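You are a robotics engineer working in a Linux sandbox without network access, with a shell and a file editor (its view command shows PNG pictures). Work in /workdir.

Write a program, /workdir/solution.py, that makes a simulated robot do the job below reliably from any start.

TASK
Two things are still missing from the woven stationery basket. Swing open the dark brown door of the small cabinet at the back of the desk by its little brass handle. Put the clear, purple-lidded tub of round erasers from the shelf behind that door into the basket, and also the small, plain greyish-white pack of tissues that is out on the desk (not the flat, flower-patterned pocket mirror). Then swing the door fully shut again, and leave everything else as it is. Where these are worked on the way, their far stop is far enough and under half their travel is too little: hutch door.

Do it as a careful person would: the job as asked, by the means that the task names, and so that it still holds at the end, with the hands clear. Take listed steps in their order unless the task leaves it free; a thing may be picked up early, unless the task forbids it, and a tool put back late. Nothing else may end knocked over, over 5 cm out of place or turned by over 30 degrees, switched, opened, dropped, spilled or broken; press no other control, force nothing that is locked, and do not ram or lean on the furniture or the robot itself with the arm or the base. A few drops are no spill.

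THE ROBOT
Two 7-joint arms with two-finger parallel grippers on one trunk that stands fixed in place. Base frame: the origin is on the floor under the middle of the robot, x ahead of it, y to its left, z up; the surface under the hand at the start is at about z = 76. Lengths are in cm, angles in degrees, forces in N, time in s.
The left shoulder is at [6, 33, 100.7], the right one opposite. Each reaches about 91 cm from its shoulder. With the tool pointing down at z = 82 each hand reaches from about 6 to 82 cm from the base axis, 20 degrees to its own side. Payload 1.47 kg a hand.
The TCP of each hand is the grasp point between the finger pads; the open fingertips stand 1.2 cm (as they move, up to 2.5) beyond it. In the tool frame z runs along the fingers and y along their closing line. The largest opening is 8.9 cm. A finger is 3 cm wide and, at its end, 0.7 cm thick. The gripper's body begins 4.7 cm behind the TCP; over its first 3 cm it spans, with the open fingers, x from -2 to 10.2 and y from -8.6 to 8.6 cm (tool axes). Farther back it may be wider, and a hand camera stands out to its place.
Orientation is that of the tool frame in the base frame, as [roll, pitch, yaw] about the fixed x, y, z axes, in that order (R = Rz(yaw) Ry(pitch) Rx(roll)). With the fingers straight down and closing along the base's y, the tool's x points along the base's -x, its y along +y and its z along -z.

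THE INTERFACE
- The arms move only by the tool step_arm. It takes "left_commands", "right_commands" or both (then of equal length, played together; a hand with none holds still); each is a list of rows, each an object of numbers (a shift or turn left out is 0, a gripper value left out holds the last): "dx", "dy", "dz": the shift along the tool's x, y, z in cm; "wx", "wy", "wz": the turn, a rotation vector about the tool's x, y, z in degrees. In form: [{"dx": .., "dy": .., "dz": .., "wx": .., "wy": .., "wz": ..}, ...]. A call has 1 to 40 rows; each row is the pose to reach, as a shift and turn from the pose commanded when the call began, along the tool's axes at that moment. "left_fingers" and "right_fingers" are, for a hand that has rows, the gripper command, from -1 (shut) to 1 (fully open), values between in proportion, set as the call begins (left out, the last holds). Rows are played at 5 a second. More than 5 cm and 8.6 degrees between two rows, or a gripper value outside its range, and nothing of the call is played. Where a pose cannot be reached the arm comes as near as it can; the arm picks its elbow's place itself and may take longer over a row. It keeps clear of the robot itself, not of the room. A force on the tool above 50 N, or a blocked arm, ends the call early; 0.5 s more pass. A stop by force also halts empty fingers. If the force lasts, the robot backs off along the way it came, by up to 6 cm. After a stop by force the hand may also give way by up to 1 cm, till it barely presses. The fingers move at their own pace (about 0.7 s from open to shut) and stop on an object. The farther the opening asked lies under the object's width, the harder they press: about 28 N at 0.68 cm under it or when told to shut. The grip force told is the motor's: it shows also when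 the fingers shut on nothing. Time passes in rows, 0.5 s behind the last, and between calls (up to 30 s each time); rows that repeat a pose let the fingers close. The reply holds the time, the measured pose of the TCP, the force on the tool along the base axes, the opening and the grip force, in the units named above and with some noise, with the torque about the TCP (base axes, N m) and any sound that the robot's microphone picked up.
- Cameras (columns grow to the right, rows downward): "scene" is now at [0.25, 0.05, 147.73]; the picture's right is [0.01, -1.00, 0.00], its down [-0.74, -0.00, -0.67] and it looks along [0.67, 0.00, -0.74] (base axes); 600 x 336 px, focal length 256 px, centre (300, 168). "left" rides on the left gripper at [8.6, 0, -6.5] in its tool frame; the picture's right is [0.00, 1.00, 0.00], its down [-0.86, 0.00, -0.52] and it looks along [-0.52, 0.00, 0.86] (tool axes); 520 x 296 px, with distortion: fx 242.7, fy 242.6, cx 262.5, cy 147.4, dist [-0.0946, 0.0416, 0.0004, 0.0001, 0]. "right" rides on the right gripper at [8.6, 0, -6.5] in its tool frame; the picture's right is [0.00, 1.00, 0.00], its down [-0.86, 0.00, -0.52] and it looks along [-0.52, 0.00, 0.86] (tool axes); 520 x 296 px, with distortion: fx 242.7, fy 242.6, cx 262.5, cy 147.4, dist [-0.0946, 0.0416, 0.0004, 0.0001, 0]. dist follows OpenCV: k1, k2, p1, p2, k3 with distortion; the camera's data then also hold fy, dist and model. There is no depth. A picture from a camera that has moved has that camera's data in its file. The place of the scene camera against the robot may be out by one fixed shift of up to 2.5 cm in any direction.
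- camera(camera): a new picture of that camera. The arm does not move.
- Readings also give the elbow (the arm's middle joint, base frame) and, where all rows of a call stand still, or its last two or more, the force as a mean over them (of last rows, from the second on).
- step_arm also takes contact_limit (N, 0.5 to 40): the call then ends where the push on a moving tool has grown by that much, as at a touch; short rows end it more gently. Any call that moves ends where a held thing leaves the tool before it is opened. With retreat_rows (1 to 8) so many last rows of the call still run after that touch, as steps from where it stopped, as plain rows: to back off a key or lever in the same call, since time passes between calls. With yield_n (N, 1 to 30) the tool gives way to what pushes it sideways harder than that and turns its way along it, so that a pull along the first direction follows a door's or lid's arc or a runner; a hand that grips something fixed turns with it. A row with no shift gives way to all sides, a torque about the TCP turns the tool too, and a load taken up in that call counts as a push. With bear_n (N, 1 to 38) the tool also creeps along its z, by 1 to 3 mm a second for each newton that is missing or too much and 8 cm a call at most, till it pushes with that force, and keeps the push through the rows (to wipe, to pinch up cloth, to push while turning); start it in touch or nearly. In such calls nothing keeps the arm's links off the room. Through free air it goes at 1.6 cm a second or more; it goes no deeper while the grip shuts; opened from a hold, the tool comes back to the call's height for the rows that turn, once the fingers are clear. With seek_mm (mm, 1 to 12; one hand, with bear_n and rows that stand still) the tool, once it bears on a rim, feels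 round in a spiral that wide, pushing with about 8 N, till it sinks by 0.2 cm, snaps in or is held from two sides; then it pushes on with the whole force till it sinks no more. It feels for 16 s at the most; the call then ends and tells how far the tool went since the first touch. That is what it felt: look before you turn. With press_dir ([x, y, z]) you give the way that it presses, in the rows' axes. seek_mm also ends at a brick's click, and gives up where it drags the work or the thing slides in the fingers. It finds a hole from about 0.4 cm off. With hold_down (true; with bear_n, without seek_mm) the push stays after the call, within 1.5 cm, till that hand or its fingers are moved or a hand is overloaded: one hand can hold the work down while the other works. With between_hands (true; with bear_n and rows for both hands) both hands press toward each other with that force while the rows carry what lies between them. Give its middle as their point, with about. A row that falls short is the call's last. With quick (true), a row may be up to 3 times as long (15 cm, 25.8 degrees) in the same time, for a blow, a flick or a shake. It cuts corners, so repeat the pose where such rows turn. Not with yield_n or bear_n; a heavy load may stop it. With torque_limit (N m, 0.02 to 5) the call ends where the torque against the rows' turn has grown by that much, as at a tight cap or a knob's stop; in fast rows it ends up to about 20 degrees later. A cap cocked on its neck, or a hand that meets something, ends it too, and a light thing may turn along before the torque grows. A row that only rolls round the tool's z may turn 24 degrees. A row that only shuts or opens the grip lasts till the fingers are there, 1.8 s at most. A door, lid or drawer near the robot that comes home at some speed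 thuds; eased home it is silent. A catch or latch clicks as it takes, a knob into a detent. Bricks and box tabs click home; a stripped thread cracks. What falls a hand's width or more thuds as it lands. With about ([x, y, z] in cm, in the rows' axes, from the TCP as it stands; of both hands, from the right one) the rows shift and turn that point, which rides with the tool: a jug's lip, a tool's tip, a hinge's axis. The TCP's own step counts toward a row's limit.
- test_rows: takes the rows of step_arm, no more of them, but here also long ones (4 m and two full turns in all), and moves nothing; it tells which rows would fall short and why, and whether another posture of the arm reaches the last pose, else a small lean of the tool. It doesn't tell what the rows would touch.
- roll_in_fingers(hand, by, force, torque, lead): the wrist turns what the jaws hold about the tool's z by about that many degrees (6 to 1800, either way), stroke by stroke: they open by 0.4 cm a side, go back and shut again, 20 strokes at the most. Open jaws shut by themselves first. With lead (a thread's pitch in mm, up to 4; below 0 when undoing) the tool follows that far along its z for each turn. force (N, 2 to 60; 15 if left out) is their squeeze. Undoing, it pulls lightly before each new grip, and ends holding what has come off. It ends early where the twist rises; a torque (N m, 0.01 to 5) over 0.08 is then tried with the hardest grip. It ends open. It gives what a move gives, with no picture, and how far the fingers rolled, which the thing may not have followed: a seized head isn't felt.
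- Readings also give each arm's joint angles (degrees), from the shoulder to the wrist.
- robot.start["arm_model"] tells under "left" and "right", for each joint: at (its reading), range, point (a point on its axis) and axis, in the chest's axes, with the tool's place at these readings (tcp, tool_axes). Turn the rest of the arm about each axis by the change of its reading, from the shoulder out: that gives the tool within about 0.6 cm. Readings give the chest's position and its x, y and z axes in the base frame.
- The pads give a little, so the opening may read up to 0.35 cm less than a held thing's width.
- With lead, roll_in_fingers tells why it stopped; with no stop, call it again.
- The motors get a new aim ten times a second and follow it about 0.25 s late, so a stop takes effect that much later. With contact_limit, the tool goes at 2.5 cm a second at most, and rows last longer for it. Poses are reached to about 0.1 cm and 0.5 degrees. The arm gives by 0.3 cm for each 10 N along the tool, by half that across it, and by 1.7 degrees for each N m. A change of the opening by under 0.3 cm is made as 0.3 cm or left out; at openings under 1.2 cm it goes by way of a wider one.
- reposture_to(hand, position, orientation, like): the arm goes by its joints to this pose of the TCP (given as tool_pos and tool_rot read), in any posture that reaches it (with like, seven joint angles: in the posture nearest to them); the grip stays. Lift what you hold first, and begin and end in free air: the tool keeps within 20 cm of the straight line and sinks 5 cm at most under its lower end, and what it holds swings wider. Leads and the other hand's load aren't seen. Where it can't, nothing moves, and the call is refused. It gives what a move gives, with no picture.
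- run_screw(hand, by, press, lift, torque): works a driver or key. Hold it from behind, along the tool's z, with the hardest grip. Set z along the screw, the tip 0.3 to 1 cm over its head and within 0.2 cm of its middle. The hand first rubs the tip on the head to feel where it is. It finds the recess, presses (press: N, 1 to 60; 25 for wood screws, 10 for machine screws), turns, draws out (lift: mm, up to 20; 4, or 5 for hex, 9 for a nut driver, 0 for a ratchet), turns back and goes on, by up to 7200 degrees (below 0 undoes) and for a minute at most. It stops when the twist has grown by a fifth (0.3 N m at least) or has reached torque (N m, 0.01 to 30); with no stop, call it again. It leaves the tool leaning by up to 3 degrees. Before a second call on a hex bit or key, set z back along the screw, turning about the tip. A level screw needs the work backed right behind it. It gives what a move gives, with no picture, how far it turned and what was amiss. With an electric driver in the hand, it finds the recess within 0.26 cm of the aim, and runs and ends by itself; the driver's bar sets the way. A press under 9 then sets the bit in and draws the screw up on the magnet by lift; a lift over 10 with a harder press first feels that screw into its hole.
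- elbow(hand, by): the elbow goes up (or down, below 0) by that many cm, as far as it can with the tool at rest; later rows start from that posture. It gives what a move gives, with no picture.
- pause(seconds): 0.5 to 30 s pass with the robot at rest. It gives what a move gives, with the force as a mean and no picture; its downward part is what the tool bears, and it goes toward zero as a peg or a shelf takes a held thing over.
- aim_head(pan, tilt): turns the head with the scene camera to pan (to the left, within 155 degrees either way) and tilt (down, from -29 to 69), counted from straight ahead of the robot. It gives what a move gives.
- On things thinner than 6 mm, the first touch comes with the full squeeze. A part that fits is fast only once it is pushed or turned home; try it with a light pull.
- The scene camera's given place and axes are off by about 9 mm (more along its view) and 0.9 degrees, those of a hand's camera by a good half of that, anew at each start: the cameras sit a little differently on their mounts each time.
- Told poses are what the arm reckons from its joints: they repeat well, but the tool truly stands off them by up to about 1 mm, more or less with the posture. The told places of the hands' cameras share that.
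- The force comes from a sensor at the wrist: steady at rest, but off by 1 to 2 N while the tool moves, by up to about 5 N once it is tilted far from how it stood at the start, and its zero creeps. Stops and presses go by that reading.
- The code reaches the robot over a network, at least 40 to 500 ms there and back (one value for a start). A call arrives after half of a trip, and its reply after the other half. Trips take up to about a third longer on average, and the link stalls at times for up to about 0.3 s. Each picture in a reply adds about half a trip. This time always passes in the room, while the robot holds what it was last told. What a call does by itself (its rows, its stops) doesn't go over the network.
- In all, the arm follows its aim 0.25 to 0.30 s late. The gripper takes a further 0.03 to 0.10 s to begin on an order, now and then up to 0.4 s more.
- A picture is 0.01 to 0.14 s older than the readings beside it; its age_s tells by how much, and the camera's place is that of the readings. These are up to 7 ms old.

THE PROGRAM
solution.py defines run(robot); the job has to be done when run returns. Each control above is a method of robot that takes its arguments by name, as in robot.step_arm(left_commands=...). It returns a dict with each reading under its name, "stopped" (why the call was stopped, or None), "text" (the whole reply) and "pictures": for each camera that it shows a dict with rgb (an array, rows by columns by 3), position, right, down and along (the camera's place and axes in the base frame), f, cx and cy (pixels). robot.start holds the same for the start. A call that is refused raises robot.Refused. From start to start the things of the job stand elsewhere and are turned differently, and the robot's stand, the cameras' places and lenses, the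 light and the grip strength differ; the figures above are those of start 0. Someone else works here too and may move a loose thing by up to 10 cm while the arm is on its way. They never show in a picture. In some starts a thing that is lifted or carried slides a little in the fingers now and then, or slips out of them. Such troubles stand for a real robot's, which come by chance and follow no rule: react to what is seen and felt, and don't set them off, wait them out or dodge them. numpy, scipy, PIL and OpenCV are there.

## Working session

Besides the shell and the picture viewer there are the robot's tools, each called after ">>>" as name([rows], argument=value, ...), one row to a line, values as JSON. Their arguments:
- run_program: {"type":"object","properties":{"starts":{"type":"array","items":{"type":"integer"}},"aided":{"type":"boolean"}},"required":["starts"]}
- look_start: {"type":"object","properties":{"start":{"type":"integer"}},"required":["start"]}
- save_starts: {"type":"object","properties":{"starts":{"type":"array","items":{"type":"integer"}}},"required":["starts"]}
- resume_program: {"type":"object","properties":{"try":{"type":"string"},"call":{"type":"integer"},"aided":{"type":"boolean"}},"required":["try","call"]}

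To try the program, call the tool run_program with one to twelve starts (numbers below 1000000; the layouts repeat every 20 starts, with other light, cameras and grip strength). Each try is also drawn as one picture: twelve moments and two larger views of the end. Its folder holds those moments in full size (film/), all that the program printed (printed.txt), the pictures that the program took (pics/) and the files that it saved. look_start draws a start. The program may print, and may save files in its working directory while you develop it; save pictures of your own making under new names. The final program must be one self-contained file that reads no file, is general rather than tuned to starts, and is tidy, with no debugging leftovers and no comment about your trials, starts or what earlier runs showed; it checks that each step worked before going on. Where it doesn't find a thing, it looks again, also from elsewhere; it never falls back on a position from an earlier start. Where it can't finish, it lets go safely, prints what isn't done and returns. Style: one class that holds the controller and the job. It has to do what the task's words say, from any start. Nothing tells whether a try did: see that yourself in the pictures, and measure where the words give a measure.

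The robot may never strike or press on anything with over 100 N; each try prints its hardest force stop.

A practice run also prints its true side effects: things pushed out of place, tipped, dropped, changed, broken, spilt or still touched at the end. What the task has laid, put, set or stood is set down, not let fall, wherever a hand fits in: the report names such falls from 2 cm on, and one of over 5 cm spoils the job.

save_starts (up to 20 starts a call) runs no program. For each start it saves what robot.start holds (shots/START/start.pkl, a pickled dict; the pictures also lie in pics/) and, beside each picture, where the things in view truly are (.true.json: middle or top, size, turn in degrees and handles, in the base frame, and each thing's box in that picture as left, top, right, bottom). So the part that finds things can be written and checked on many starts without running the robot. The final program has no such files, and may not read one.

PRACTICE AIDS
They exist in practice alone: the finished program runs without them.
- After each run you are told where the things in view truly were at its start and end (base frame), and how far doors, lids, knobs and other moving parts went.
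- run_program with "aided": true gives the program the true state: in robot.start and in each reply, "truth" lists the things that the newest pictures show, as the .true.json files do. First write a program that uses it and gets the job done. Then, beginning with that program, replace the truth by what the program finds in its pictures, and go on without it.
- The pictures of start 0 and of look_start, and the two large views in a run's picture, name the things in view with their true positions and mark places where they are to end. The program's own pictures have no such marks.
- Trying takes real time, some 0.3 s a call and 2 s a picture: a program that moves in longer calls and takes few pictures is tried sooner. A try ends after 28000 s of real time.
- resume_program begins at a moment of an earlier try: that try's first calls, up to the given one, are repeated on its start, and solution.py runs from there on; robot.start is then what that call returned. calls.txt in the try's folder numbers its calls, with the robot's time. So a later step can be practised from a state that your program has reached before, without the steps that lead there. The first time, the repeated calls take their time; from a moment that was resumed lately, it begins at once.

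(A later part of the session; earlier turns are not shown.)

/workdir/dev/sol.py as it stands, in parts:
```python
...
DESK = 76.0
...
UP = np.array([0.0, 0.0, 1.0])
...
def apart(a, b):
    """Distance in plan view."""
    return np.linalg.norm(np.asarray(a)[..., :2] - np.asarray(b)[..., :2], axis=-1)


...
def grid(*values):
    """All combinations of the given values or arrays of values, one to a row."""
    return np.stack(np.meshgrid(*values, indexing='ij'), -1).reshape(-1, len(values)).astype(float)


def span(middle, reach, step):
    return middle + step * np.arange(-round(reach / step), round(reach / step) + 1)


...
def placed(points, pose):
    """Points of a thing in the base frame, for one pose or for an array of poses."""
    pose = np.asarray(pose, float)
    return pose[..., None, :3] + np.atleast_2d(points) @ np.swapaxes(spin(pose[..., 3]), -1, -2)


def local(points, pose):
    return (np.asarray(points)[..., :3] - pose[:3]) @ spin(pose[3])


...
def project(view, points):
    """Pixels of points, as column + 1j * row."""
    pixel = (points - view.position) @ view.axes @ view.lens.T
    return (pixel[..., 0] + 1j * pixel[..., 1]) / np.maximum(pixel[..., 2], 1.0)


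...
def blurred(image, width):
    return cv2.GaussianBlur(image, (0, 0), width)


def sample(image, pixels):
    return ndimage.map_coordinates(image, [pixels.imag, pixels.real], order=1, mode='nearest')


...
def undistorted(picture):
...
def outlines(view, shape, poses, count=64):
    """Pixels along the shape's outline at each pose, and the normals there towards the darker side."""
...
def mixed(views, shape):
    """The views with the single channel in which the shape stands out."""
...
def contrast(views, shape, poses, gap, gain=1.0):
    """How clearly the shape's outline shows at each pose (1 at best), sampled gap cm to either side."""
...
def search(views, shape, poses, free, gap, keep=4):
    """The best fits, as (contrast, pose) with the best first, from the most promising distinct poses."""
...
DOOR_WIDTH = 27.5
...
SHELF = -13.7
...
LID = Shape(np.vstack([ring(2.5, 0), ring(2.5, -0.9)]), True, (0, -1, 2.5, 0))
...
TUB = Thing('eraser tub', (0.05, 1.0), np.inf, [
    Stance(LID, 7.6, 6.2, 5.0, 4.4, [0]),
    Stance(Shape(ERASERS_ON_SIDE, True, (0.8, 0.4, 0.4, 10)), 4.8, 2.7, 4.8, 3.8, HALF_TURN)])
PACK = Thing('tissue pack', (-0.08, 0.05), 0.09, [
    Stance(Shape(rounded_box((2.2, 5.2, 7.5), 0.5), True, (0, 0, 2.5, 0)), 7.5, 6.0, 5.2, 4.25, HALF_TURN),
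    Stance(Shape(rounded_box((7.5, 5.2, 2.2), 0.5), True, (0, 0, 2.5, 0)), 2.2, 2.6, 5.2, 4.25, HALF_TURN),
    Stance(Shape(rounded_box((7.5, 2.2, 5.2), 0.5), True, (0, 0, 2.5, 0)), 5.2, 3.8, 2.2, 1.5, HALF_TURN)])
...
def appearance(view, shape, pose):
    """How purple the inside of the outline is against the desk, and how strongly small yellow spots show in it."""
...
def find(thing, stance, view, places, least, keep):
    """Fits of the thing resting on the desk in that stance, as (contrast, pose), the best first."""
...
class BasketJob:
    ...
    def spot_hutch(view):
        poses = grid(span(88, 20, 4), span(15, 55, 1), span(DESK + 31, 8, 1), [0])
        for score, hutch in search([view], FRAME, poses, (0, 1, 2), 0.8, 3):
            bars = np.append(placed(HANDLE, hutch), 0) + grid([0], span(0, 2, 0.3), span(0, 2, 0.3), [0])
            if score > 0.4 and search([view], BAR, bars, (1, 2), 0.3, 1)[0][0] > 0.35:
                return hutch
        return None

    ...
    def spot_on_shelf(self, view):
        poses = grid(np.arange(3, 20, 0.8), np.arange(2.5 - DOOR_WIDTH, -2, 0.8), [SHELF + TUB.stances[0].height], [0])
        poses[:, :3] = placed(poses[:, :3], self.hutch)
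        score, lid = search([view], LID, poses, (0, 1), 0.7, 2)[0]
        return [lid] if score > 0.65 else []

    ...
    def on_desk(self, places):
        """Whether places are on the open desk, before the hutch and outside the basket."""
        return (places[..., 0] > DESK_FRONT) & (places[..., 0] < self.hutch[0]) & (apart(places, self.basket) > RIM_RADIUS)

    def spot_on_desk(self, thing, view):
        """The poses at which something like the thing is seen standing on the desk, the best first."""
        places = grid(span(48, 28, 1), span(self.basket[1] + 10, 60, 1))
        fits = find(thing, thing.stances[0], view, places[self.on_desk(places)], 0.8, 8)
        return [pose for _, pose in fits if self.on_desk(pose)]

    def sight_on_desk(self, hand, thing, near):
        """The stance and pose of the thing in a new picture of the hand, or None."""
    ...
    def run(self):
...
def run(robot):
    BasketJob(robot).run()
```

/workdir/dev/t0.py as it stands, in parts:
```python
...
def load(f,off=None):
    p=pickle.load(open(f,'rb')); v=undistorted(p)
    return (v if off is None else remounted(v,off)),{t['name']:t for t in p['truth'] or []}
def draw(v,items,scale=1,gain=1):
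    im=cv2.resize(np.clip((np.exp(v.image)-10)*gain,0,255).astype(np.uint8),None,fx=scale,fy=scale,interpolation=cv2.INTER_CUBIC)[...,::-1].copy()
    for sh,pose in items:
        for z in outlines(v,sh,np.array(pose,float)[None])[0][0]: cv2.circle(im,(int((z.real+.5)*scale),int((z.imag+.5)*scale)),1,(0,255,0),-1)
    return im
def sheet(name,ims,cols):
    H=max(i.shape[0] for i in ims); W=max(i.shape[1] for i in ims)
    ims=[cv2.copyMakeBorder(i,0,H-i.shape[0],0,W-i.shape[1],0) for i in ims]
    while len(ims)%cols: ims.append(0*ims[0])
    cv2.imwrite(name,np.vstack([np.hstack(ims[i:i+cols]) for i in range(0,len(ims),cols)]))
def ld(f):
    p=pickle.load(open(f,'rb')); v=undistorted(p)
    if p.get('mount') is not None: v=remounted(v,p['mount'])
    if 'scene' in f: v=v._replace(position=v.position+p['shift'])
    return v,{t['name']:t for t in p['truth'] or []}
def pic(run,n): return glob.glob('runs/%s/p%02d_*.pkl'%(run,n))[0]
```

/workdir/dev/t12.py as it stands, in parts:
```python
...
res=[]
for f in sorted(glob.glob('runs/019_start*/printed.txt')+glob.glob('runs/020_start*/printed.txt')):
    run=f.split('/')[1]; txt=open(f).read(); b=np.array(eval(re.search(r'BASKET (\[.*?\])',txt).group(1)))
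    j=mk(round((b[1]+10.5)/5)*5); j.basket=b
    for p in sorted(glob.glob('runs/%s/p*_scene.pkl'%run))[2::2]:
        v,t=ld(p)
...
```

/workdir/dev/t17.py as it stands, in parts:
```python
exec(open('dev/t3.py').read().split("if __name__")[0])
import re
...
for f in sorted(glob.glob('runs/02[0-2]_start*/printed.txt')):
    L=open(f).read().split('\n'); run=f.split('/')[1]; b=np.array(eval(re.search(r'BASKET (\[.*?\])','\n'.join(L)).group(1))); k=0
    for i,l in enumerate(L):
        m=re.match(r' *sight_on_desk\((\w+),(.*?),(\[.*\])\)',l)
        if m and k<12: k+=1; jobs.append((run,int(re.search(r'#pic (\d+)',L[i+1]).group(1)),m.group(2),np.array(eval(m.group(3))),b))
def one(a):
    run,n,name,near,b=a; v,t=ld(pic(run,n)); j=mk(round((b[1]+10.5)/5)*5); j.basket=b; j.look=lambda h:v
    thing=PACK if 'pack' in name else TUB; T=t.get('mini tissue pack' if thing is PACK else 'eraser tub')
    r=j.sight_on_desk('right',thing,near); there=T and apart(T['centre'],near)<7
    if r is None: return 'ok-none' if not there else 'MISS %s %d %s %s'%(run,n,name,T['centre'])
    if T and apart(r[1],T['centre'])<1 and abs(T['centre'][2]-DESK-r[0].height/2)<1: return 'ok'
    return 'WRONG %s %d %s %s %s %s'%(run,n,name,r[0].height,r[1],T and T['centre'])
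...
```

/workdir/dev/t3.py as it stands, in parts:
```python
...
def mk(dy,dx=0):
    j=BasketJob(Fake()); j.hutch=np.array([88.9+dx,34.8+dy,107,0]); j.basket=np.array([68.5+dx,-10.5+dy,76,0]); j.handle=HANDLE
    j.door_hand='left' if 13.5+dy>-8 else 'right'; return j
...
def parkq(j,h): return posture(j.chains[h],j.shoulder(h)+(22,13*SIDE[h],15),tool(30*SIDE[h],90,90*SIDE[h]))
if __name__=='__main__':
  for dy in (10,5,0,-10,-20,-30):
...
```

```bash
cd /workdir && cat dev/t0.py; ls runs/020_start40/pics | head -12; sed -n 1,30p dev/w.py | cut -c1-200
```

```text
import sys,glob,pickle,time
np_=__import__('numpy'); np_.set_printoptions(suppress=True,precision=2,linewidth=170)
exec(open('dev/sol.py').read())
def load(f,off=None):
    p=pickle.load(open(f,'rb')); v=undistorted(p)
    return (v if off is None else remounted(v,off)),{t['name']:t for t in p['truth'] or []}
def draw(v,items,scale=1,gain=1):
    im=cv2.resize(np.clip((np.exp(v.image)-10)*gain,0,255).astype(np.uint8),None,fx=scale,fy=scale,interpolation=cv2.INTER_CUBIC)[...,::-1].copy()
    for sh,pose in items:
        for z in outlines(v,sh,np.array(pose,float)[None])[0][0]: cv2.circle(im,(int((z.real+.5)*scale),int((z.imag+.5)*scale)),1,(0,255,0),-1)
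    return im
def sheet(name,ims,cols):
    H=max(i.shape[0] for i in ims); W=max(i.shape[1] for i in ims)
    ims=[cv2.copyMakeBorder(i,0,H-i.shape[0],0,W-i.shape[1],0) for i in ims]
    while len(ims)%cols: ims.append(0*ims[0])
    cv2.imwrite(name,np.vstack([np.hstack(ims[i:i+cols]) for i in range(0,len(ims),cols)]))
def ld(f):
    p=pickle.load(open(f,'rb')); v=undistorted(p)
    if p.get('mount') is not None: v=remounted(v,p['mount'])
    if 'scene' in f: v=v._replace(position=v.position+p['shift'])
    return v,{t['name']:t for t in p['truth'] or []}
def pic(run,n): return glob.glob('runs/%s/p%02d_*.pkl'%(run,n))[0]
000_left.json
000_left.png
000_right.json
000_right.png
000_scene.json
000_scene.png
009_scene.json
009_scene.png
011_right.json
011_right.png
014_right.json
014_right.png


import pickle, time, traceback, sys
np.set_printoptions(suppress=True, precision=1, linewidth=200)
_depth = [0]
def _fmt(x):
    if isinstance(x, View): return 'view'
    if isinstance(x, Thing): return x.name
    if isinstance(x, Stance): return 'stance%.1f' % x.height
    if isinstance(x, np.ndarray):
        if x.shape == (3, 3):
            e = Rotation.from_matrix(x); z = x[:, 2]
            return 'down%.0f' % direction(x[:, 0]) if z[2] < -.98 else 'R(%.0f,%.0f)' % (direction(z), -np.degrees(np.arcsin(z[2])))
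        return str(np.round(x, 2 if x.size < 5 else 1).tolist()) if x.size < 10 else 'arr'
    if isinstance(x, (tuple, list)): return '(' + ','.join(_fmt(v) for v in x[:5]) + ')'
    if isinstance(x, float): return '%.2f' % x
    return str(x)
_search = search
def search(views, shape, poses, free, gap, keep=4):
    t = time.process_time(); r = _search(views, shape, poses, free, gap, keep)
    print('  ' * _depth[0] + ' ~search', len(poses), _fmt(r[:2]), '%.1fs' % (time.process_time() - t)); return r
_mo = mount_offset
def mount_offset(views):
    r = _mo(views); print('  ' * _depth[0] + ' ~mount', np.round(r[0], 2).tolist(), r[1]); return r
_ch = changes
def changes(a, b):
    r = _ch(a, b); print('  ' * _depth[0] + ' ~changes', np.round(r[:8, :2]).tolist()); return r
_ll = appearance
def appearance(v, s, p):
    r = _ll(v, s, p); print('  ' * _depth[0] + ' ~purple spots %.2f %.2f' % r[::-1]); return r
```

```bash
cd /workdir && cat >> dev/t0.py <<'EOF'
import json
from PIL import Image
def lp(f):
    p=json.load(open(f[:-4]+'.json')); p['rgb']=np.array(Image.open(f).convert('RGB')); return undistorted(p)
EOF
cat > dev/t20.py <<'EOF'
exec(open('dev/t3.py').read().split("if __name__")[0])
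np.set_printoptions(precision=3)
v=lp('runs/024_start105/pics/120_right.png')
near=np.array([43.1,5.6,83.6,0])
places = grid(span(near[0], 7, 0.9), span(near[1], 7, 0.9))
for stance in TUB.stances:
    poses = np.vstack([np.c_[places, np.tile((DESK + stance.height, yaw), (len(places), 1))] for yaw in stance.yaws])
    fits = search([v], stance.shape, poses, (0, 1, 3) if len(stance.yaws) > 1 else (0, 1), 0.75, 5)
    for s,p in fits: print(round(s,2),p.round(1),np.round(appearance(v,stance.shape,p),3))
im=np.array(Image.open('runs/024_start105/pics/120_right.png'))
print(im[105,250:296:3].tolist())
EOF
python3 dev/t20.py
```

```text
0.88 [43.5  5.4 83.6  0. ] [0.013 0.005]
0.88 [43.5  5.4 83.6  0. ] [0.013 0.005]
0.34 [37.3 13.8 83.6  0. ] [0.001 0.019]
0.32 [37.9 14.7 83.6  0. ] [-0.006  0.028]
0.18 [45.1 10.6 83.6  0. ] [0.005 0.019]
0.53 [43.2  3.9 80.8 74.5] [0.029 0.003]
0.49 [43.2  3.9 80.8 58.6] [0.031 0.004]
0.49 [43.2  3.9 80.8 58.6] [0.031 0.004]
0.48 [ 41.9   4.4  80.8 109.3] [0.012 0.004]
0.47 [ 42.1   4.3  80.8 141.2] [0.009 0.004]
[[255, 255, 255], [253, 254, 254], [255, 255, 253], [255, 255, 251], [255, 253, 254], [254, 254, 254], [255, 255, 255], [250, 252, 251], [252, 253, 252], [253, 253, 253], [255, 255, 255], [255, 252, 255], [255, 247, 254], [255, 246, 254], [254, 243, 253], [249, 239, 247]]
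```

```bash
cd /workdir && sed -n 64,112p runs/024_start108/calls.txt | tr '\n' ';'; echo; ls runs/024_start108/ runs/024_start108/film; cat runs/024_start108/printed.txt; ls runs/024_start108/pics | grep png | tr '\n' ' '
```

```text
64 119.8 s step_arm;65 120.7 s elbow;66 120.7 s camera;67 127.5 s step_arm;68 128.7 s elbow;69 133.7 s step_arm;70 135.0 s elbow;71 137.5 s step_arm;72 138.5 s elbow;73 138.6 s camera;74 141.1 s step_arm;75 141.2 s camera;76 142.5 s step_arm;77 142.6 s camera;78 143.4 s step_arm;79 146.1 s step_arm;80 147.3 s step_arm;81 148.3 s step_arm;82 151.1 s step_arm;83 151.2 s test_rows;84 154.2 s step_arm;85 159.7 s step_arm;86 165.6 s step_arm;87 166.6 s step_arm;88 168.4 s step_arm;89 170.2 s step_arm;90 173.8 s step_arm;91 174.8 s elbow;92 178.4 s step_arm;93 182.2 s step_arm;94 183.4 s elbow;95 183.4 s camera;96 189.4 s step_arm;97 190.5 s elbow;98 195.1 s step_arm;99 196.6 s elbow;100 199.6 s step_arm;101 200.4 s step_arm;102 201.2 s step_arm;103 204.8 s step_arm;104 208.9 s step_arm;105 213.2 s step_arm;106 214.3 s elbow;107 214.3 s camera;108 220.4 s step_arm;109 221.3 s elbow;110 221.4 s camera;111 223.3 s step_arm;112 223.3 s camera;
runs/024_start108/:
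calls.txt
film
film.png
pics
printed.txt
solution.py

runs/024_start108/film:
00_0s.png
01_21s.png
02_51s.png
03_74s.png
04_97s.png
05_121s.png
06_151s.png
07_183s.png
08_228s.png
09_266s.png
10_313s.png
11_369s.png
Eraser tub: the left arm fell short of its goal.
All done.
000_left.png 000_right.png 000_scene.png 009_scene.png 011_right.png 014_right.png 017_right.png 019_right.png 021_right.png 028_left.png 030_left.png 033_left.png 035_left.png 037_left.png 046_left.png 049_left.png 052_left.png 071_left.png 075_left.png 083_scene.png 092_left.png 094_left.png 097_left.png 119_scene.png 133_scene.png 136_right.png 138_right.png 147_right.png 160_scene.png 161_scene.png 165_right.png 167_right.png 179_right.png 189_scene.png 193_left.png 211_left.png 
```

View /workdir/runs/024_start108/film.png

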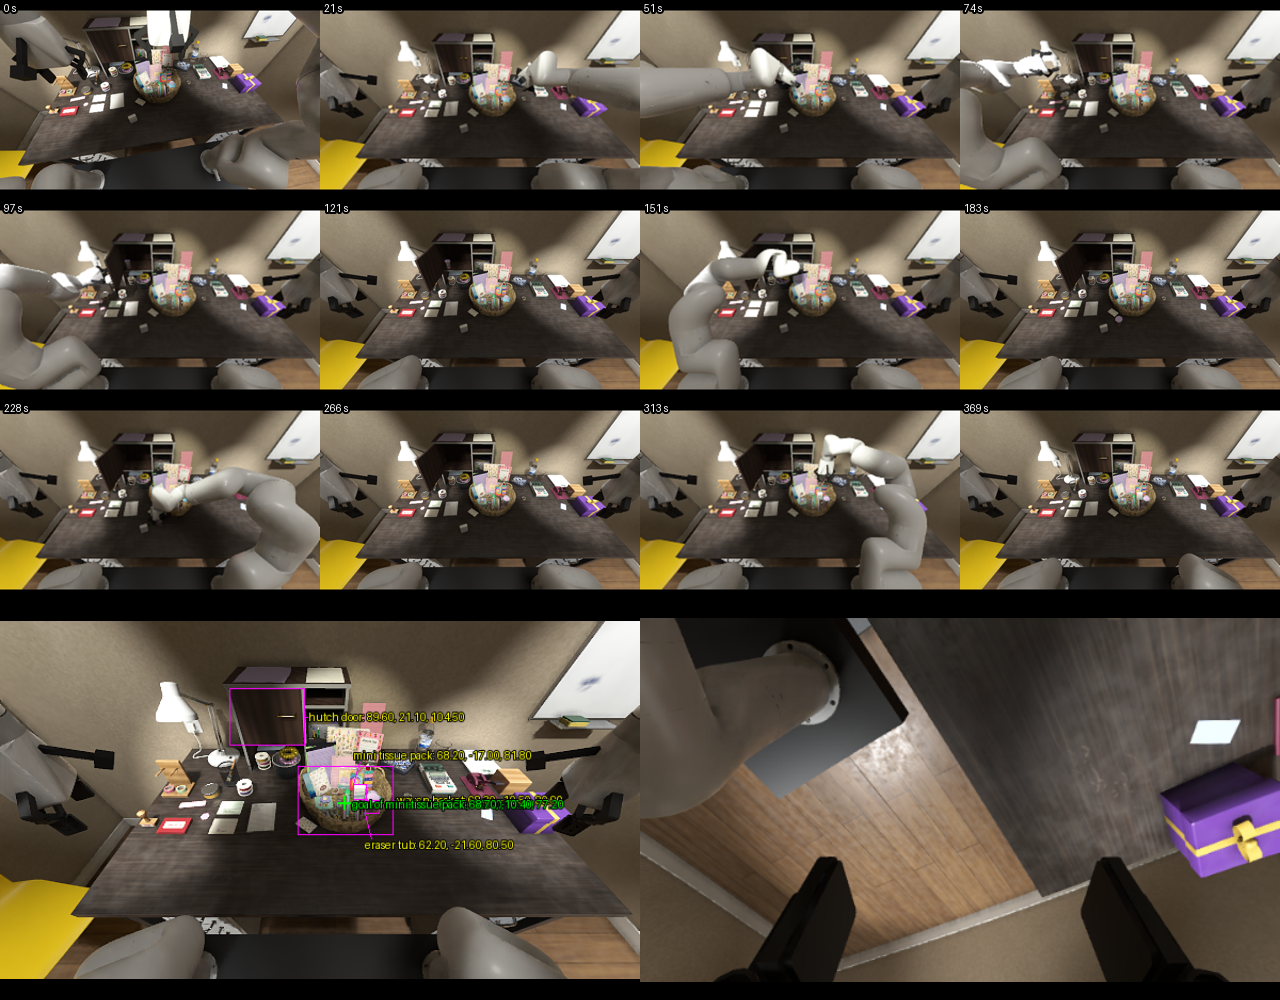

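```bash
cd /workdir && cat > dev/t21.py <<'EOF'
exec(open('dev/t3.py').read().split("if __name__")[0])
np.set_printoptions(precision=3)
j=mk(0); j.door_angle=97
for n in ('083','119','133'):
    v=lp('runs/024_start108/pics/%s_scene.png'%n)
    print(n,v.position,'shelf',j.spot_on_shelf(v))
    for th in (TUB,PACK):
        for p in j.spot_on_desk(th,v): print('  ',th.name,p,np.round(appearance(v,th.stances[0].shape,p),3),contrast(mixed([v],th.stances[0].shape),th.stances[0].shape,p[None],.375))
EOF
python3 dev/t21.py; python3 -c "
from PIL import Image
Image.open('/workdir/runs/024_start108/pics/119_scene.png').crop((100,0,450,280)).resize((1050,840),Image.BICUBIC).save('/workdir/dev/o.png')"
```

```text
083 [  0.62   0.02 148.25] shelf [array([104.379,  32.911, 100.9  ,   0.   ])]
   tissue pack [ 40.727  11.776  83.5   201.868] [-0.007  0.007] [0.989]
   tissue pack [40.727 11.776 83.5   21.87 ] [-0.007  0.007] [0.989]
   tissue pack [40.727 11.776 83.5   21.88 ] [-0.007  0.007] [0.989]
   tissue pack [40.727 11.776 83.5   21.874] [-0.007  0.007] [0.989]
119 [  0.62   0.02 148.25] shelf []
   eraser tub [46.454  1.118 83.6    0.   ] [0.145 0.003] [0.944]
   tissue pack [40.717 11.786 83.5   21.549] [-0.01   0.006] [0.99]
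   tissue pack [ 40.718  11.786  83.5   201.563] [-0.01   0.006] [0.99]
   tissue pack [40.718 11.786 83.5   21.55 ] [-0.01   0.006] [0.99]
   tissue pack [40.718 11.786 83.5   21.56 ] [-0.01   0.006] [0.99]
133 [  0.61   0.02 148.25] shelf []
   eraser tub [46.448  1.123 83.6    0.   ] [0.143 0.004] [0.945]
   tissue pack [40.708 11.768 83.5   21.541] [-0.021  0.005] [0.989]
   tissue pack [ 40.708  11.768  83.5   201.534] [-0.021  0.005] [0.989]
   tissue pack [40.708 11.768 83.5   21.526] [-0.021  0.005] [0.989]
   tissue pack [40.709 11.768 83.5   21.51 ] [-0.021  0.005] [0.989]
```

View /workdir/dev/o.png

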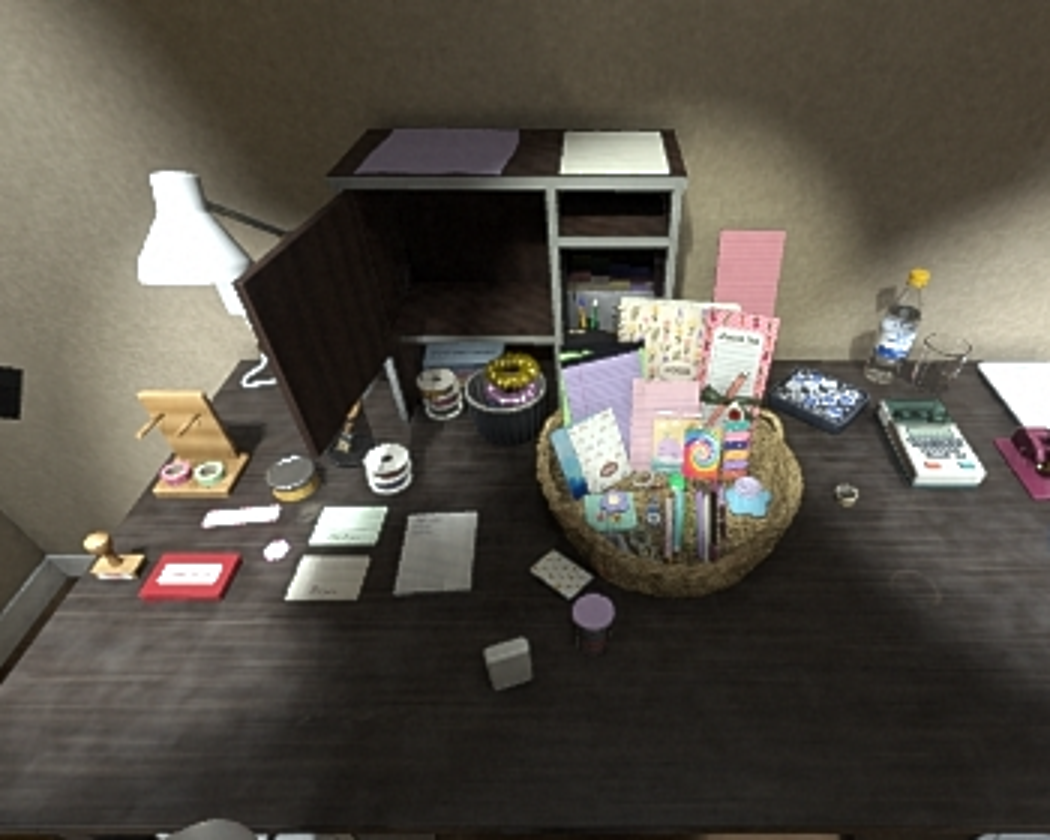

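```bash
cd /workdir && cat > dev/t22.py <<'EOF'
exec(open('dev/t3.py').read().split("if __name__")[0])
np.set_printoptions(precision=2)
from multiprocessing import Pool
def one(run):
    fs=sorted(glob.glob(run+'/pics/*_scene.png'))
    if len(fs)<4: return ''
    v0=lp(fs[1]); h=BasketJob.spot_hutch(v0)
    if h is None: return run+' nohutch'
    out=[]
    for f in fs[2:4]:
        v=lp(f)
        poses = grid(np.arange(3, 20, 0.8), np.arange(2.5 - DOOR_WIDTH, -2, 0.8), [SHELF + TUB.stances[0].height], [0])
        poses[:, :3] = placed(poses[:, :3], h)
        s,lid=search([v], LID, poses, (0, 1), 0.7, 2)[0]
        rim=outlines(v,LID,lid[None])[0][0]; purple=blurred(v.image@np.float32([.5,-1,.5]),0.7)
        ins=rim.mean()+(rim-rim.mean())*np.linspace(.1,.75,8)[:,None]; outs=rim.mean()+(rim-rim.mean())*np.linspace(1.5,2.2,4)[:,None]
        g=v.image.mean(2)
        out.append('%.2f %s p%.2f/%.2f b%.2f'%(s,local(lid,h)[:2].round(0),appearance(v,LID,lid)[0],np.median(sample(purple,ins))-np.median(sample(purple,outs)),np.median(sample(g,ins))-np.median(sample(g,outs))))
    return run[5:]+' '+' | '.join(out)
with Pool(2) as p: print(*p.map(one,sorted(glob.glob('runs/024_*')+glob.glob('runs/020_*')+glob.glob('runs/019_*'))),sep='\n')
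EOF
python3 dev/t22.py
```

```text
019_start21 0.94 [ 6. -7.] p0.14/0.12 b1.66 | 0.23 [ 17. -24.] p0.15/0.01 b0.10
019_start22 0.96 [  6. -10.] p0.14/0.10 b1.62 | 0.19 [ 18. -25.] p0.12/0.01 b0.09
019_start26 0.96 [ 6. -8.] p0.15/0.11 b1.63 | 0.31 [ 15. -27.] p-0.06/-0.04 b1.41
019_start27 0.94 [ 6. -9.] p0.15/0.10 b1.66 | 0.19 [ 6. -4.] p0.06/-0.00 b-0.04
019_start28 0.98 [ 5. -6.] p0.15/0.10 b1.71 | 0.23 [ 15. -25.] p-0.07/0.00 b0.25
019_start34 0.99 [  5. -21.] p0.13/0.09 b1.82 | 0.45 [ 22. -27.] p-0.06/-0.03 b1.45
019_start36 0.99 [  6. -21.] p0.13/0.10 b1.65 | 0.27 [ 15. -24.] p0.08/-0.01 b0.29
019_start38 0.95 [  6. -23.] p0.09/0.09 b1.72 | 0.33 [ 7. -6.] p0.12/0.02 b-0.20
020_start40 0.97 [  6. -13.] p0.14/0.10 b1.65 | 0.28 [ 18. -23.] p0.06/0.01 b0.35
020_start43 0.96 [  6. -15.] p0.14/0.11 b1.62 | 0.57 [ 21. -28.] p-0.02/-0.03 b1.40
020_start44 0.98 [  6. -13.] p0.14/0.09 b1.63 | 0.29 [ 19. -25.] p0.05/0.00 b0.19
020_start45 0.97 [  6. -12.] p0.15/0.11 b1.65 | 0.35 [ 22. -25.] p-0.01/-0.04 b1.58
020_start49 0.96 [  6. -22.] p0.12/0.09 b1.67 | 0.33 [ 18. -25.] p0.12/-0.01 b0.46
020_start50 0.94 [  6. -13.] p0.15/0.10 b1.78 | 0.31 [ 19. -23.] p0.20/0.03 b0.16
020_start51 0.97 [  6. -12.] p0.14/0.09 b1.76 | 0.30 [ 18. -20.] p0.09/-0.02 b0.39
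020_start52 0.98 [  7. -11.] p0.14/0.11 b1.55 | 0.24 [ 20. -24.] p0.08/0.02 b0.16
020_start53 0.97 [ 6. -9.] p0.15/0.10 b1.68 | 0.24 [ 15. -23.] p0.03/-0.01 b0.26
020_start55 0.98 [  6. -14.] p0.14/0.09 b1.63 | 0.43 [ 21. -27.] p-0.06/-0.05 b1.64
020_start57 0.95 [ 6. -6.] p0.16/0.09 b1.69 | 0.28 [ 16. -25.] p0.02/0.00 b0.14
020_start59 0.95 [  7. -12.] p0.15/0.10 b1.66 | 0.21 [ 19. -24.] p0.08/0.01 b0.10
024_start100 0.97 [  6. -13.] p0.13/0.10 b1.68 | 0.28 [ 18. -25.] p-0.01/0.00 b0.15
024_start101 0.95 [ 6. -7.] p0.15/0.08 b1.65 | 0.23 [ 19. -25.] p0.12/0.00 b-0.02
024_start102 0.93 [  7. -10.] p0.14/0.10 b1.71 | 0.25 [ 19. -24.] p0.13/0.01 b0.02
024_start103 0.97 [  6. -15.] p0.14/0.10 b1.64 | 0.27 [ 17. -25.] p-0.06/-0.00 b0.31
024_start104 0.96 [  6. -13.] p0.14/0.10 b1.63 | 0.27 [ 20. -22.] p0.05/-0.01 b0.26
024_start105 0.98 [  6. -12.] p0.12/0.10 b1.65 | 0.26 [ 18. -22.] p0.03/0.01 b0.30
024_start106 0.92 [ 6. -8.] p0.14/0.08 b1.66 | 0.26 [ 15. -14.] p0.08/0.01 b0.07
024_start107 0.96 [ 6. -9.] p0.14/0.10 b1.64 | 0.32 [ 16. -25.] p0.08/0.02 b0.17
024_start108 0.96 [ 7. -5.] p0.14/0.09 b1.64 | 0.67 [ 24. -29.] p-0.01/0.00 b1.25
024_start109 0.95 [  6. -22.] p0.14/0.09 b1.67 | 0.41 [ 19. -25.] p0.10/0.00 b0.56
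024_start110 0.99 [  6. -13.] p0.13/0.09 b1.70 | 0.34 [ 18. -23.] p0.06/0.00 b0.30
024_start111 0.95 [  6. -12.] p0.12/0.11 b1.71 | 0.22 [ 16. -21.] p0.06/-0.02 b0.30
```

```bash
cd /workdir && cat dev/ed.py; cat dev/stats.py | head -50; sed -n 30,80p dev/w.py | cut -c1-220
```

```text
import re
def sub(f,a,b,n=1):
    s=open('dev/s/'+f).read(); assert s.count(a)>=1,(f,a); assert n!=1 or s.count(a)==1,('many',a); open('dev/s/'+f,'w').write(s.replace(a,b))
def meth(name,new,f='c_job.py'):
    s=open('dev/s/'+f).read()
    m=re.search(r'^( *)(@staticmethod\n *)?def %s\(.*?(?=^\1(def |@|# ---)|^(def |class |# ---|[A-Z_]+ = )|\Z)'%name,s,re.S|re.M); assert m,name
    tail=re.search(r'\n*$',m.group(0)).group(0)
    open('dev/s/'+f,'w').write(s[:m.start()]+(new.strip('\n')+tail if new.strip() else '')+s[m.end():])
import re,glob,sys,collections,numpy as np
S=collections.defaultdict(list)
for f in sum([glob.glob('runs/%s_start*/printed.txt'%r) for r in sys.argv[1:]],[]):
    L=open(f).read().split('\n'); run=f.split('/')[1]
    for i,l in enumerate(L):
        m=re.match(r' *(sight_on_desk|spot_on_desk|spot_on_shelf|sight_on_shelf|spot_hutch|spot_basket|measure_hutch)\((.*)',l)
        if m:
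            what='tub' if 'eraser' in l else 'pack' if 'tissue' in l else ''
            k=0;p=0; ind=len(l)-len(l.lstrip())
            for l2 in L[i+1:]:
                if len(l2)-len(l2.lstrip())<=ind: break
                if '~search' in l2:
                    S[m.group(1),what,'score',k].append((float(re.search(r'\(\((-?[\d.]+)',l2).group(1)),run)); k+=1
                if '~purple' in l2 and not p: S[m.group(1),what,'purple',k].append((float(l2.split()[-1]),run)); p=1
        if '~mount' in l: S['mount'].append((int(l.split()[-1]),run))
for k,v in S.items():
    v.sort(); a=[x[0] for x in v]; print(k,len(a),'min',a[:5],v[0][1],'med',np.median(a),'max',a[-3:])
    r = _ll(v, s, p); print('  ' * _depth[0] + ' ~purple spots %.2f %.2f' % r[::-1]); return r
class Dev(BasketJob):
    n = 0; calls = 0; last_truth = {}
    def call(self, control, **a):
        r = super().call(control, **a); self.calls += 1
        pad = '  ' * _depth[0]
        if control == 'camera':
            self.n += 1; p = dict(r['pictures'][a['camera']]); p['truth'] = r.get('truth'); p['mount'] = self.mounts.get(a['camera']); p['shift'] = self.head_shift.copy()
            pickle.dump(p, open('p%02d_%s.pkl' % (self.n, a['camera']), 'wb'))
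            print(pad + ' #pic', self.n, a['camera'], ' '.join('%s%s/%s' % (t['name'].split()[-1], np.round(t['centre'], 1).tolist(), round(t.get('now', t.get('yaw', 0)) or 0, 1)) for t in r.get('truth') or [] if t['name
        elif control == 'elbow':
            print(pad + ' >elbow', np.round(r[a['hand'] + '_joint angles']).astype(int).tolist(), r['stopped'] or '')
        elif control == 'step_arm':
            h = 'left' if 'left_commands' in a else 'right'; txt = r['text']
            heard = txt[txt.index('heard'):][:60].split('\n')[0] if 'heard' in txt else ''
            print(pad + ' >%.0fs' % r['clock'], h[0], len(a[h + '_commands']), np.array(r[h + '_tool_pos']), 'q', np.round(r[h + '_joint angles']).astype(int).tolist(), 'F', np.round(r[h + '_force']).astype(int).tolist()
        return r
def _wrap(name):
    f = getattr(BasketJob, name)
    static = isinstance(BasketJob.__dict__[name], staticmethod)
    def g(self, *a, **k):
        print('  ' * _depth[0] + name + _fmt(a)); _depth[0] += 1
        try:
            r = f(*a, **k) if static else f(self, *a, **k)
        except Exception as e:
            print('  ' * _depth[0] + '!! ' + name, repr(e)[:200]); raise
        finally:
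            _depth[0] -= 1
        if r is not None: print('  ' * _depth[0] + '= ' + name, _fmt(r))
        if name == 'measure_hutch': print('HUTCH', _fmt(self.hutch), _fmt(self.handle), 'shift', _fmt(self.head_shift))
        if name in ('map_basket', 'follow_basket'): print('BASKET', _fmt(self.basket), len(self.marks[0]))
        if name in ('sight_door', 'follow_arc'): print('ANGLE %.1f' % self.door_angle)
        return r
    setattr(Dev, name, g)
for _n in 'survey spot_hutch spot_basket calibrate map_basket follow_basket measure_hutch sight_door set_door swing_door follow_arc spot_on_shelf plan_shelf fetch_from_shelf plan_set_down set_on_desk set_down spot_on_des
    if _n in BasketJob.__dict__: _wrap(_n)
def run(robot):
    try: Dev(robot).run()
    except Exception: traceback.print_exc(file=sys.stdout)
    print(' ' * 3000)
```

```bash
cd /workdir && python3 dev/stats.py 019 020 | cut -c1-200; grep -h -A2 "spot_basket(" runs/020_start4*/printed.txt | head -6 | cut -c1-200; grep -h "ANGLE" runs/020*/printed.txt | tr '\n' ' '
```

```text
('spot_hutch', '', 'score', 0) 20 min [0.57, 0.61, 0.67, 0.68, 0.68] 019_start28 med 0.72 max [0.78, 0.79, 0.8]
('spot_hutch', '', 'score', 1) 20 min [0.1, 0.69, 0.77, 0.81, 0.83] 019_start28 med 0.84 max [0.89, 0.9, 0.91]
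('spot_basket', '', 'score', 0) 20 min [0.32, 0.34, 0.38, 0.4, 0.4] 020_start49 med 0.43 max [0.46, 0.48, 0.49]
mount 38 min [658, 690, 747, 791, 850] 019_start34 med 1089.5 max [1212, 1229, 1237]
('measure_hutch', '', 'score', 0) 20 min [0.46, 0.47, 0.52, 0.52, 0.54] 020_start44 med 0.625 max [0.68, 0.68, 0.68]
('measure_hutch', '', 'score', 1) 20 min [0.42, 0.43, 0.43, 0.44, 0.45] 020_start53 med 0.485 max [0.56, 0.57, 0.58]
('spot_on_desk', 'pack', 'score', 0) 141 min [0.58, 0.58, 0.62, 0.62, 0.62] 019_start28 med 0.97 max [0.99, 1.0, 1.0]
('spot_on_desk', 'pack', 'purple', 1) 105 min [-0.03, -0.03, -0.03, -0.03, -0.03] 019_start27 med -0.02 max [-0.0, -0.0, 0.01]
('spot_on_shelf', '', 'score', 0) 61 min [0.18, 0.19, 0.19, 0.19, 0.2] 019_start22 med 0.33 max [0.98, 0.99, 0.99]
('sight_on_shelf', '', 'score', 0) 60 min [0.87, 0.87, 0.9, 0.92, 0.92] 019_start26 med 0.98 max [0.98, 0.98, 0.98]
('spot_on_desk', 'tub', 'score', 0) 41 min [0.62, 0.64, 0.66, 0.67, 0.68] 019_start34 med 0.92 max [0.98, 0.98, 0.99]
('spot_on_desk', 'tub', 'purple', 1) 21 min [0.13, 0.13, 0.13, 0.14, 0.14] 019_start36 med 0.14 max [0.15, 0.15, 0.15]
('sight_on_desk', 'tub', 'score', 0) 42 min [0.74, 0.75, 0.76, 0.78, 0.78] 020_start49 med 0.875 max [0.95, 0.95, 0.95]
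('sight_on_desk', 'tub', 'purple', 1) 42 min [0.08, 0.08, 0.08, 0.08, 0.08] 019_start28 med 0.11 max [0.13, 0.13, 0.13]
('sight_on_desk', 'tub', 'score', 1) 42 min [0.43, 0.46, 0.46, 0.46, 0.46] 020_start50 med 0.495 max [0.55, 0.59, 0.6]
('sight_on_desk', 'pack', 'score', 0) 42 min [0.49, 0.5, 0.61, 0.62, 0.63] 020_start40 med 0.795 max [0.92, 0.95, 0.98]
('sight_on_desk', 'pack', 'purple', 1) 40 min [-0.04, -0.03, -0.03, -0.03, -0.03] 020_start44 med -0.02 max [-0.01, -0.01, -0.0]
('sight_on_desk', 'pack', 'score', 1) 42 min [0.3, 0.32, 0.32, 0.34, 0.34] 020_start59 med 0.45 max [0.59, 0.59, 0.62]
('sight_on_desk', 'pack', 'score', 2) 42 min [0.37, 0.4, 0.41, 0.41, 0.41] 020_start57 med 0.505 max [0.57, 0.58, 0.64]
('spot_hutch', '', 'score', 2) 1 min [0.87] 019_start28 med 0.87 max [0.87]
  spot_basket(view)
     ~search 2475 ((0.46,[69.97, -10.76, 76.0, 0.0]),(0.23,[85.36, -11.13, 76.0, 0.0]),(0.16,[57.0, -51.86, 76.0, 0.0])) 0.1s
  = spot_basket [69.97, -10.76, 76.0, 0.0]
--
  spot_basket(view)
     ~search 2475 ((0.42,[66.5, -12.48, 76.0, 0.0]),(0.22,[81.22, -13.03, 76.0, 0.0]),(0.19,[70.96, -10.53, 76.0, 0.0])) 0.1s
ANGLE 96.3 ANGLE 96.3 ANGLE 96.3 ANGLE 0.7 ANGLE -0.6 ANGLE 96.6 ANGLE 96.6 ANGLE 99.1 ANGLE 1.9 ANGLE -0.1 ANGLE 96.1 ANGLE 96.1 ANGLE 96.1 ANGLE 0.1 ANGLE 0.2 ANGLE 96.2 ANGLE 98.6 ANGLE 98.3 ANGLE 2.0 ANGLE -0.7 ANGLE 84.7 ANGLE 84.7 ANGLE 84.7 ANGLE 0.6 ANGLE 0.0 ANGLE 96.5 ANGLE 96.5 ANGLE 96.5 ANGLE 0.2 ANGLE -0.2 ANGLE 96.6 ANGLE 99.0 ANGLE 99.0 ANGLE 2.0 ANGLE -1.2 ANGLE 96.2 ANGLE 98.9 ANGLE 99.0 ANGLE 1.9 ANGLE -1.2 ANGLE 96.5 ANGLE 99.1 ANGLE 99.2 ANGLE 1.8 ANGLE -1.5 ANGLE 96.8 ANGLE 96.8 ANGLE 98.9 ANGLE 2.1 ANGLE -1.2 ANGLE 97.1 ANGLE 97.1 ANGLE 97.1 ANGLE 0.0 ANGLE -0.9 ANGLE 96.6 ANGLE 98.6 ANGLE 98.5 ANGLE 1.1 ANGLE -1.0 
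```

```bash
cd /workdir && python3 - <<'EOF'
import re,glob
for f in sorted(glob.glob('runs/019_*/printed.txt')+glob.glob('runs/020_*/printed.txt')):
    L=open(f).read().split('\n')
    for i,l in enumerate(L):
        if 'sight_on_desk(' in l and 'pack' in l:
            s=float(re.search(r'\(\((-?[\d.]+)',L[i+2]).group(1))
            if s<0.68:
                r=[x for x in L[i:i+25] if '= sight_on_desk' in x][:1]
                print(f.split('/')[1],L[i+1].split()[1],s,re.search(r'pack\[.*',L[i+1]).group(0)[:40],r[0].strip()[:70] if r else None)
EOF
```

```text
019_start28 27 0.67 pack[38.1, 11.0, 79.7]/110.0 = sight_on_desk (stance7.5,[38.16, 10.93, 83.5, 19.44])
020_start40 30 0.49 pack[68.1, -17.1, 81.8]/90.0 None
020_start44 30 0.5 pack[70.0, -18.0, 81.9]/-100.0 None
020_start51 26 0.63 pack[30.4, 10.4, 79.7]/166.0 = sight_on_desk (stance7.5,[30.32, 10.33, 83.5, 76.76])
020_start51 27 0.61 pack[30.4, 10.4, 79.7]/166.0 = sight_on_desk (stance7.5,[30.34, 10.3, 83.5, 75.93])
020_start57 26 0.66 pack[36.5, 10.7, 79.7]/-28.0 = sight_on_desk (stance7.5,[36.54, 10.72, 83.5, 63.26])
020_start57 27 0.62 pack[36.5, 10.7, 79.7]/-28.0 = sight_on_desk (stance7.5,[36.51, 10.62, 83.5, 63.05])
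```

```bash
cd /workdir && cat > dev/t23.py <<'EOF'
exec(open('dev/t3.py').read().split("if __name__")[0])
ims=[]
for run,n,p in (('020_start51',26,[30.32, 10.33, 83.5, 76.76]),('020_start51',27,[30.34, 10.3, 83.5, 75.93]),('020_start57',26,[36.54, 10.72, 83.5, 63.26]),('020_start57',27,[36.51, 10.62, 83.5, 63.05]),('019_start28',27,[38.16, 10.93, 83.5, 19.44])):
    v,t=ld(pic(run,n)); c=project(v,np.array(p[:3])-3*UP); x,y=int(c.real),int(c.imag)
    im=draw(v,[(PACK.stances[0].shape,p)],2); im=cv2.copyMakeBorder(im,200,200,200,200,0)
    ims.append(im[2*y+50:2*y+350,2*x+60:2*x+340])
sheet('dev/o.png',ims,5)
EOF
python3 dev/t23.py
```

```text
(no output)
```

View /workdir/dev/o.png

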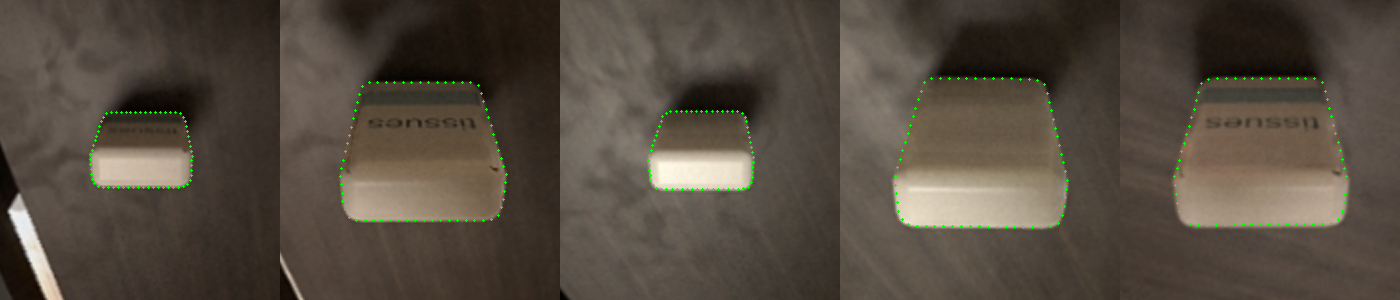

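```bash
cd /workdir && cat > dev/t24.py <<'EOF'
exec(open('dev/t3.py').read().split("if __name__")[0])
import re
from multiprocessing import Pool
jobs=[]
for f in sorted(glob.glob('runs/019_start*/printed.txt')+glob.glob('runs/02[0-3]_start*/printed.txt')):
    L=open(f).read().split('\n'); run=f.split('/')[1]; b=np.array(eval(re.search(r'BASKET (\[.*?\])','\n'.join(L)).group(1))); k=0
    for i,l in enumerate(L):
        m=re.match(r' *sight_on_desk\((\w+),(.*?),(\[.*\])\)',l)
        if m and k<8: k+=1; jobs.append((run,int(re.search(r'#pic (\d+)',L[i+1]).group(1)),m.group(2),np.array(eval(m.group(3))),b))
MIX=[(0,0,2.5,0),(0,2.5,0,0),(2.5,0,0,0),(0,2,2,0),(0,3.5,0,0),(2,3,-1.5,0)]
def one(a):
    run,n,name,near,b=a; v,t=ld(pic(run,n)); j=mk(round((b[1]+10.5)/5)*5); j.basket=b
    T=t.get('mini tissue pack'); out=[]
    places = grid(span(near[0], 7, 0.9), span(near[1], 7, 0.9))
    for mix in MIX:
        st=PACK.stances[0]; st=st._replace(shape=st.shape._replace(mix=mix))
        fits=[(s,p) for s,p in find(PACK,st,v,places,0,4) if j.on_desk(p)]
        up=T and abs(T['centre'][2]-79.7)<.5
        pos=[(s,apart(p,T['centre'])) for s,p in fits if up and apart(p,T['centre'])<1.2]
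        neg=[s for s,p in fits if not T or apart(p,T['centre'])>6]
        out.append((*(pos[0] if pos else (np.nan,np.nan)),max(neg,default=np.nan)))
    return out
with Pool(2) as p: R=np.array(p.map(one,jobs))
np.set_printoptions(precision=2)
for k,mix in enumerate(MIX):
    print(mix,'n',np.isfinite(R[:,k,0]).sum(),'pos',np.nanpercentile(R[:,k,0],[0,5,20,50]),'err',np.nanpercentile(R[:,k,1],[50,90,100]),'neg',np.isfinite(R[:,k,2]).sum(),np.nanpercentile(R[:,k,2],[50,90,97,100]))
EOF
time python3 dev/t24.py
```

```text
(0, 0, 2.5, 0) n 76 pos [0.61 0.63 0.74 0.81] err [0.12 0.2  0.45] neg 25 [0.4  0.52 0.62 0.71]
(0, 2.5, 0, 0) n 80 pos [0.38 0.7  0.75 0.85] err [0.12 0.19 0.35] neg 24 [0.38 0.52 0.61 0.68]
(2.5, 0, 0, 0) n 77 pos [0.39 0.71 0.79 0.87] err [0.12 0.19 0.35] neg 25 [0.39 0.5  0.55 0.65]
(0, 2, 2, 0) n 76 pos [0.68 0.71 0.82 0.91] err [0.11 0.19 0.32] neg 28 [0.46 0.58 0.67 0.75]
(0, 3.5, 0, 0) n 78 pos [0.69 0.74 0.83 0.91] err [0.12 0.19 0.35] neg 27 [0.4  0.56 0.63 0.71]
(2, 3, -1.5, 0) n 77 pos [0.37 0.77 0.87 0.93] err [0.11 0.19 0.57] neg 21 [0.42 0.58 0.63 0.68]
real	2m33.280s
user	4m46.285s
sys	0m7.388s
```

```bash
cd /workdir && cat > dev/t25.py <<'EOF'
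exec(open('dev/t3.py').read().split("if __name__")[0])
import re
from multiprocessing import Pool
jobs=[]
for f in sorted(glob.glob('runs/019_start*/printed.txt')+glob.glob('runs/020_start*/printed.txt')):
    L=open(f).read(); run=f.split('/')[1]; b=np.array(eval(re.search(r'BASKET (\[.*?\])',L).group(1)))
    fs=sorted(glob.glob('runs/%s/p*_scene.pkl'%run)); jobs+=[(fs[1],b),(fs[3],b)]
MIX=[(0,0,2.5,0),(0,2.5,0,0),(2.5,0,0,0)]
def one(a):
    f,b=a; v,t=ld(f); j=mk(round((b[1]+10.5)/5)*5); j.basket=b
    T=t.get('mini tissue pack'); out=[]
    places = grid(span(48, 28, 1), span(b[1] + 10, 60, 1)); places=places[j.on_desk(places)]
    for mix in MIX:
        st=PACK.stances[0]; st=st._replace(shape=st.shape._replace(mix=mix))
        fits=[(s,p) for s,p in find(PACK,st,v,places,0,3)+find(PACK,st,v,places[apart(places,T['centre'])>8],0,8) if j.on_desk(p)]
        pos=[(s,apart(p,T['centre'])) for s,p in fits if apart(p,T['centre'])<2.5]
        neg=[s for s,p in fits if apart(p,T['centre'])>6]
        out.append((*(pos[0] if pos else (np.nan,np.nan)),max(neg,default=np.nan)))
    return out
with Pool(2) as p: R=np.array(p.map(one,jobs))
np.set_printoptions(precision=2)
for k,mix in enumerate(MIX):
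    print(mix,'n',np.isfinite(R[:,k,0]).sum(),'pos',np.nanpercentile(R[:,k,0],[0,5,20,50]),'err',np.nanpercentile(R[:,k,1],[50,90,100]),'neg',np.isfinite(R[:,k,2]).sum(),np.nanpercentile(R[:,k,2],[50,90,97,100]))
EOF
time python3 dev/t25.py
```

```text
(0, 0, 2.5, 0) n 40 pos [0.83 0.94 0.97 0.98] err [0.7  1.15 1.33] neg 40 [0.65 0.74 0.75 0.77]
(0, 2.5, 0, 0) n 40 pos [0.83 0.94 0.96 0.97] err [0.69 1.15 1.31] neg 40 [0.67 0.79 0.8  0.84]
(2.5, 0, 0, 0) n 40 pos [0.81 0.91 0.94 0.96] err [0.7  1.15 1.31] neg 40 [0.74 0.8  0.82 0.82]
real	2m31.040s
user	4m35.060s
sys	0m15.925s
```

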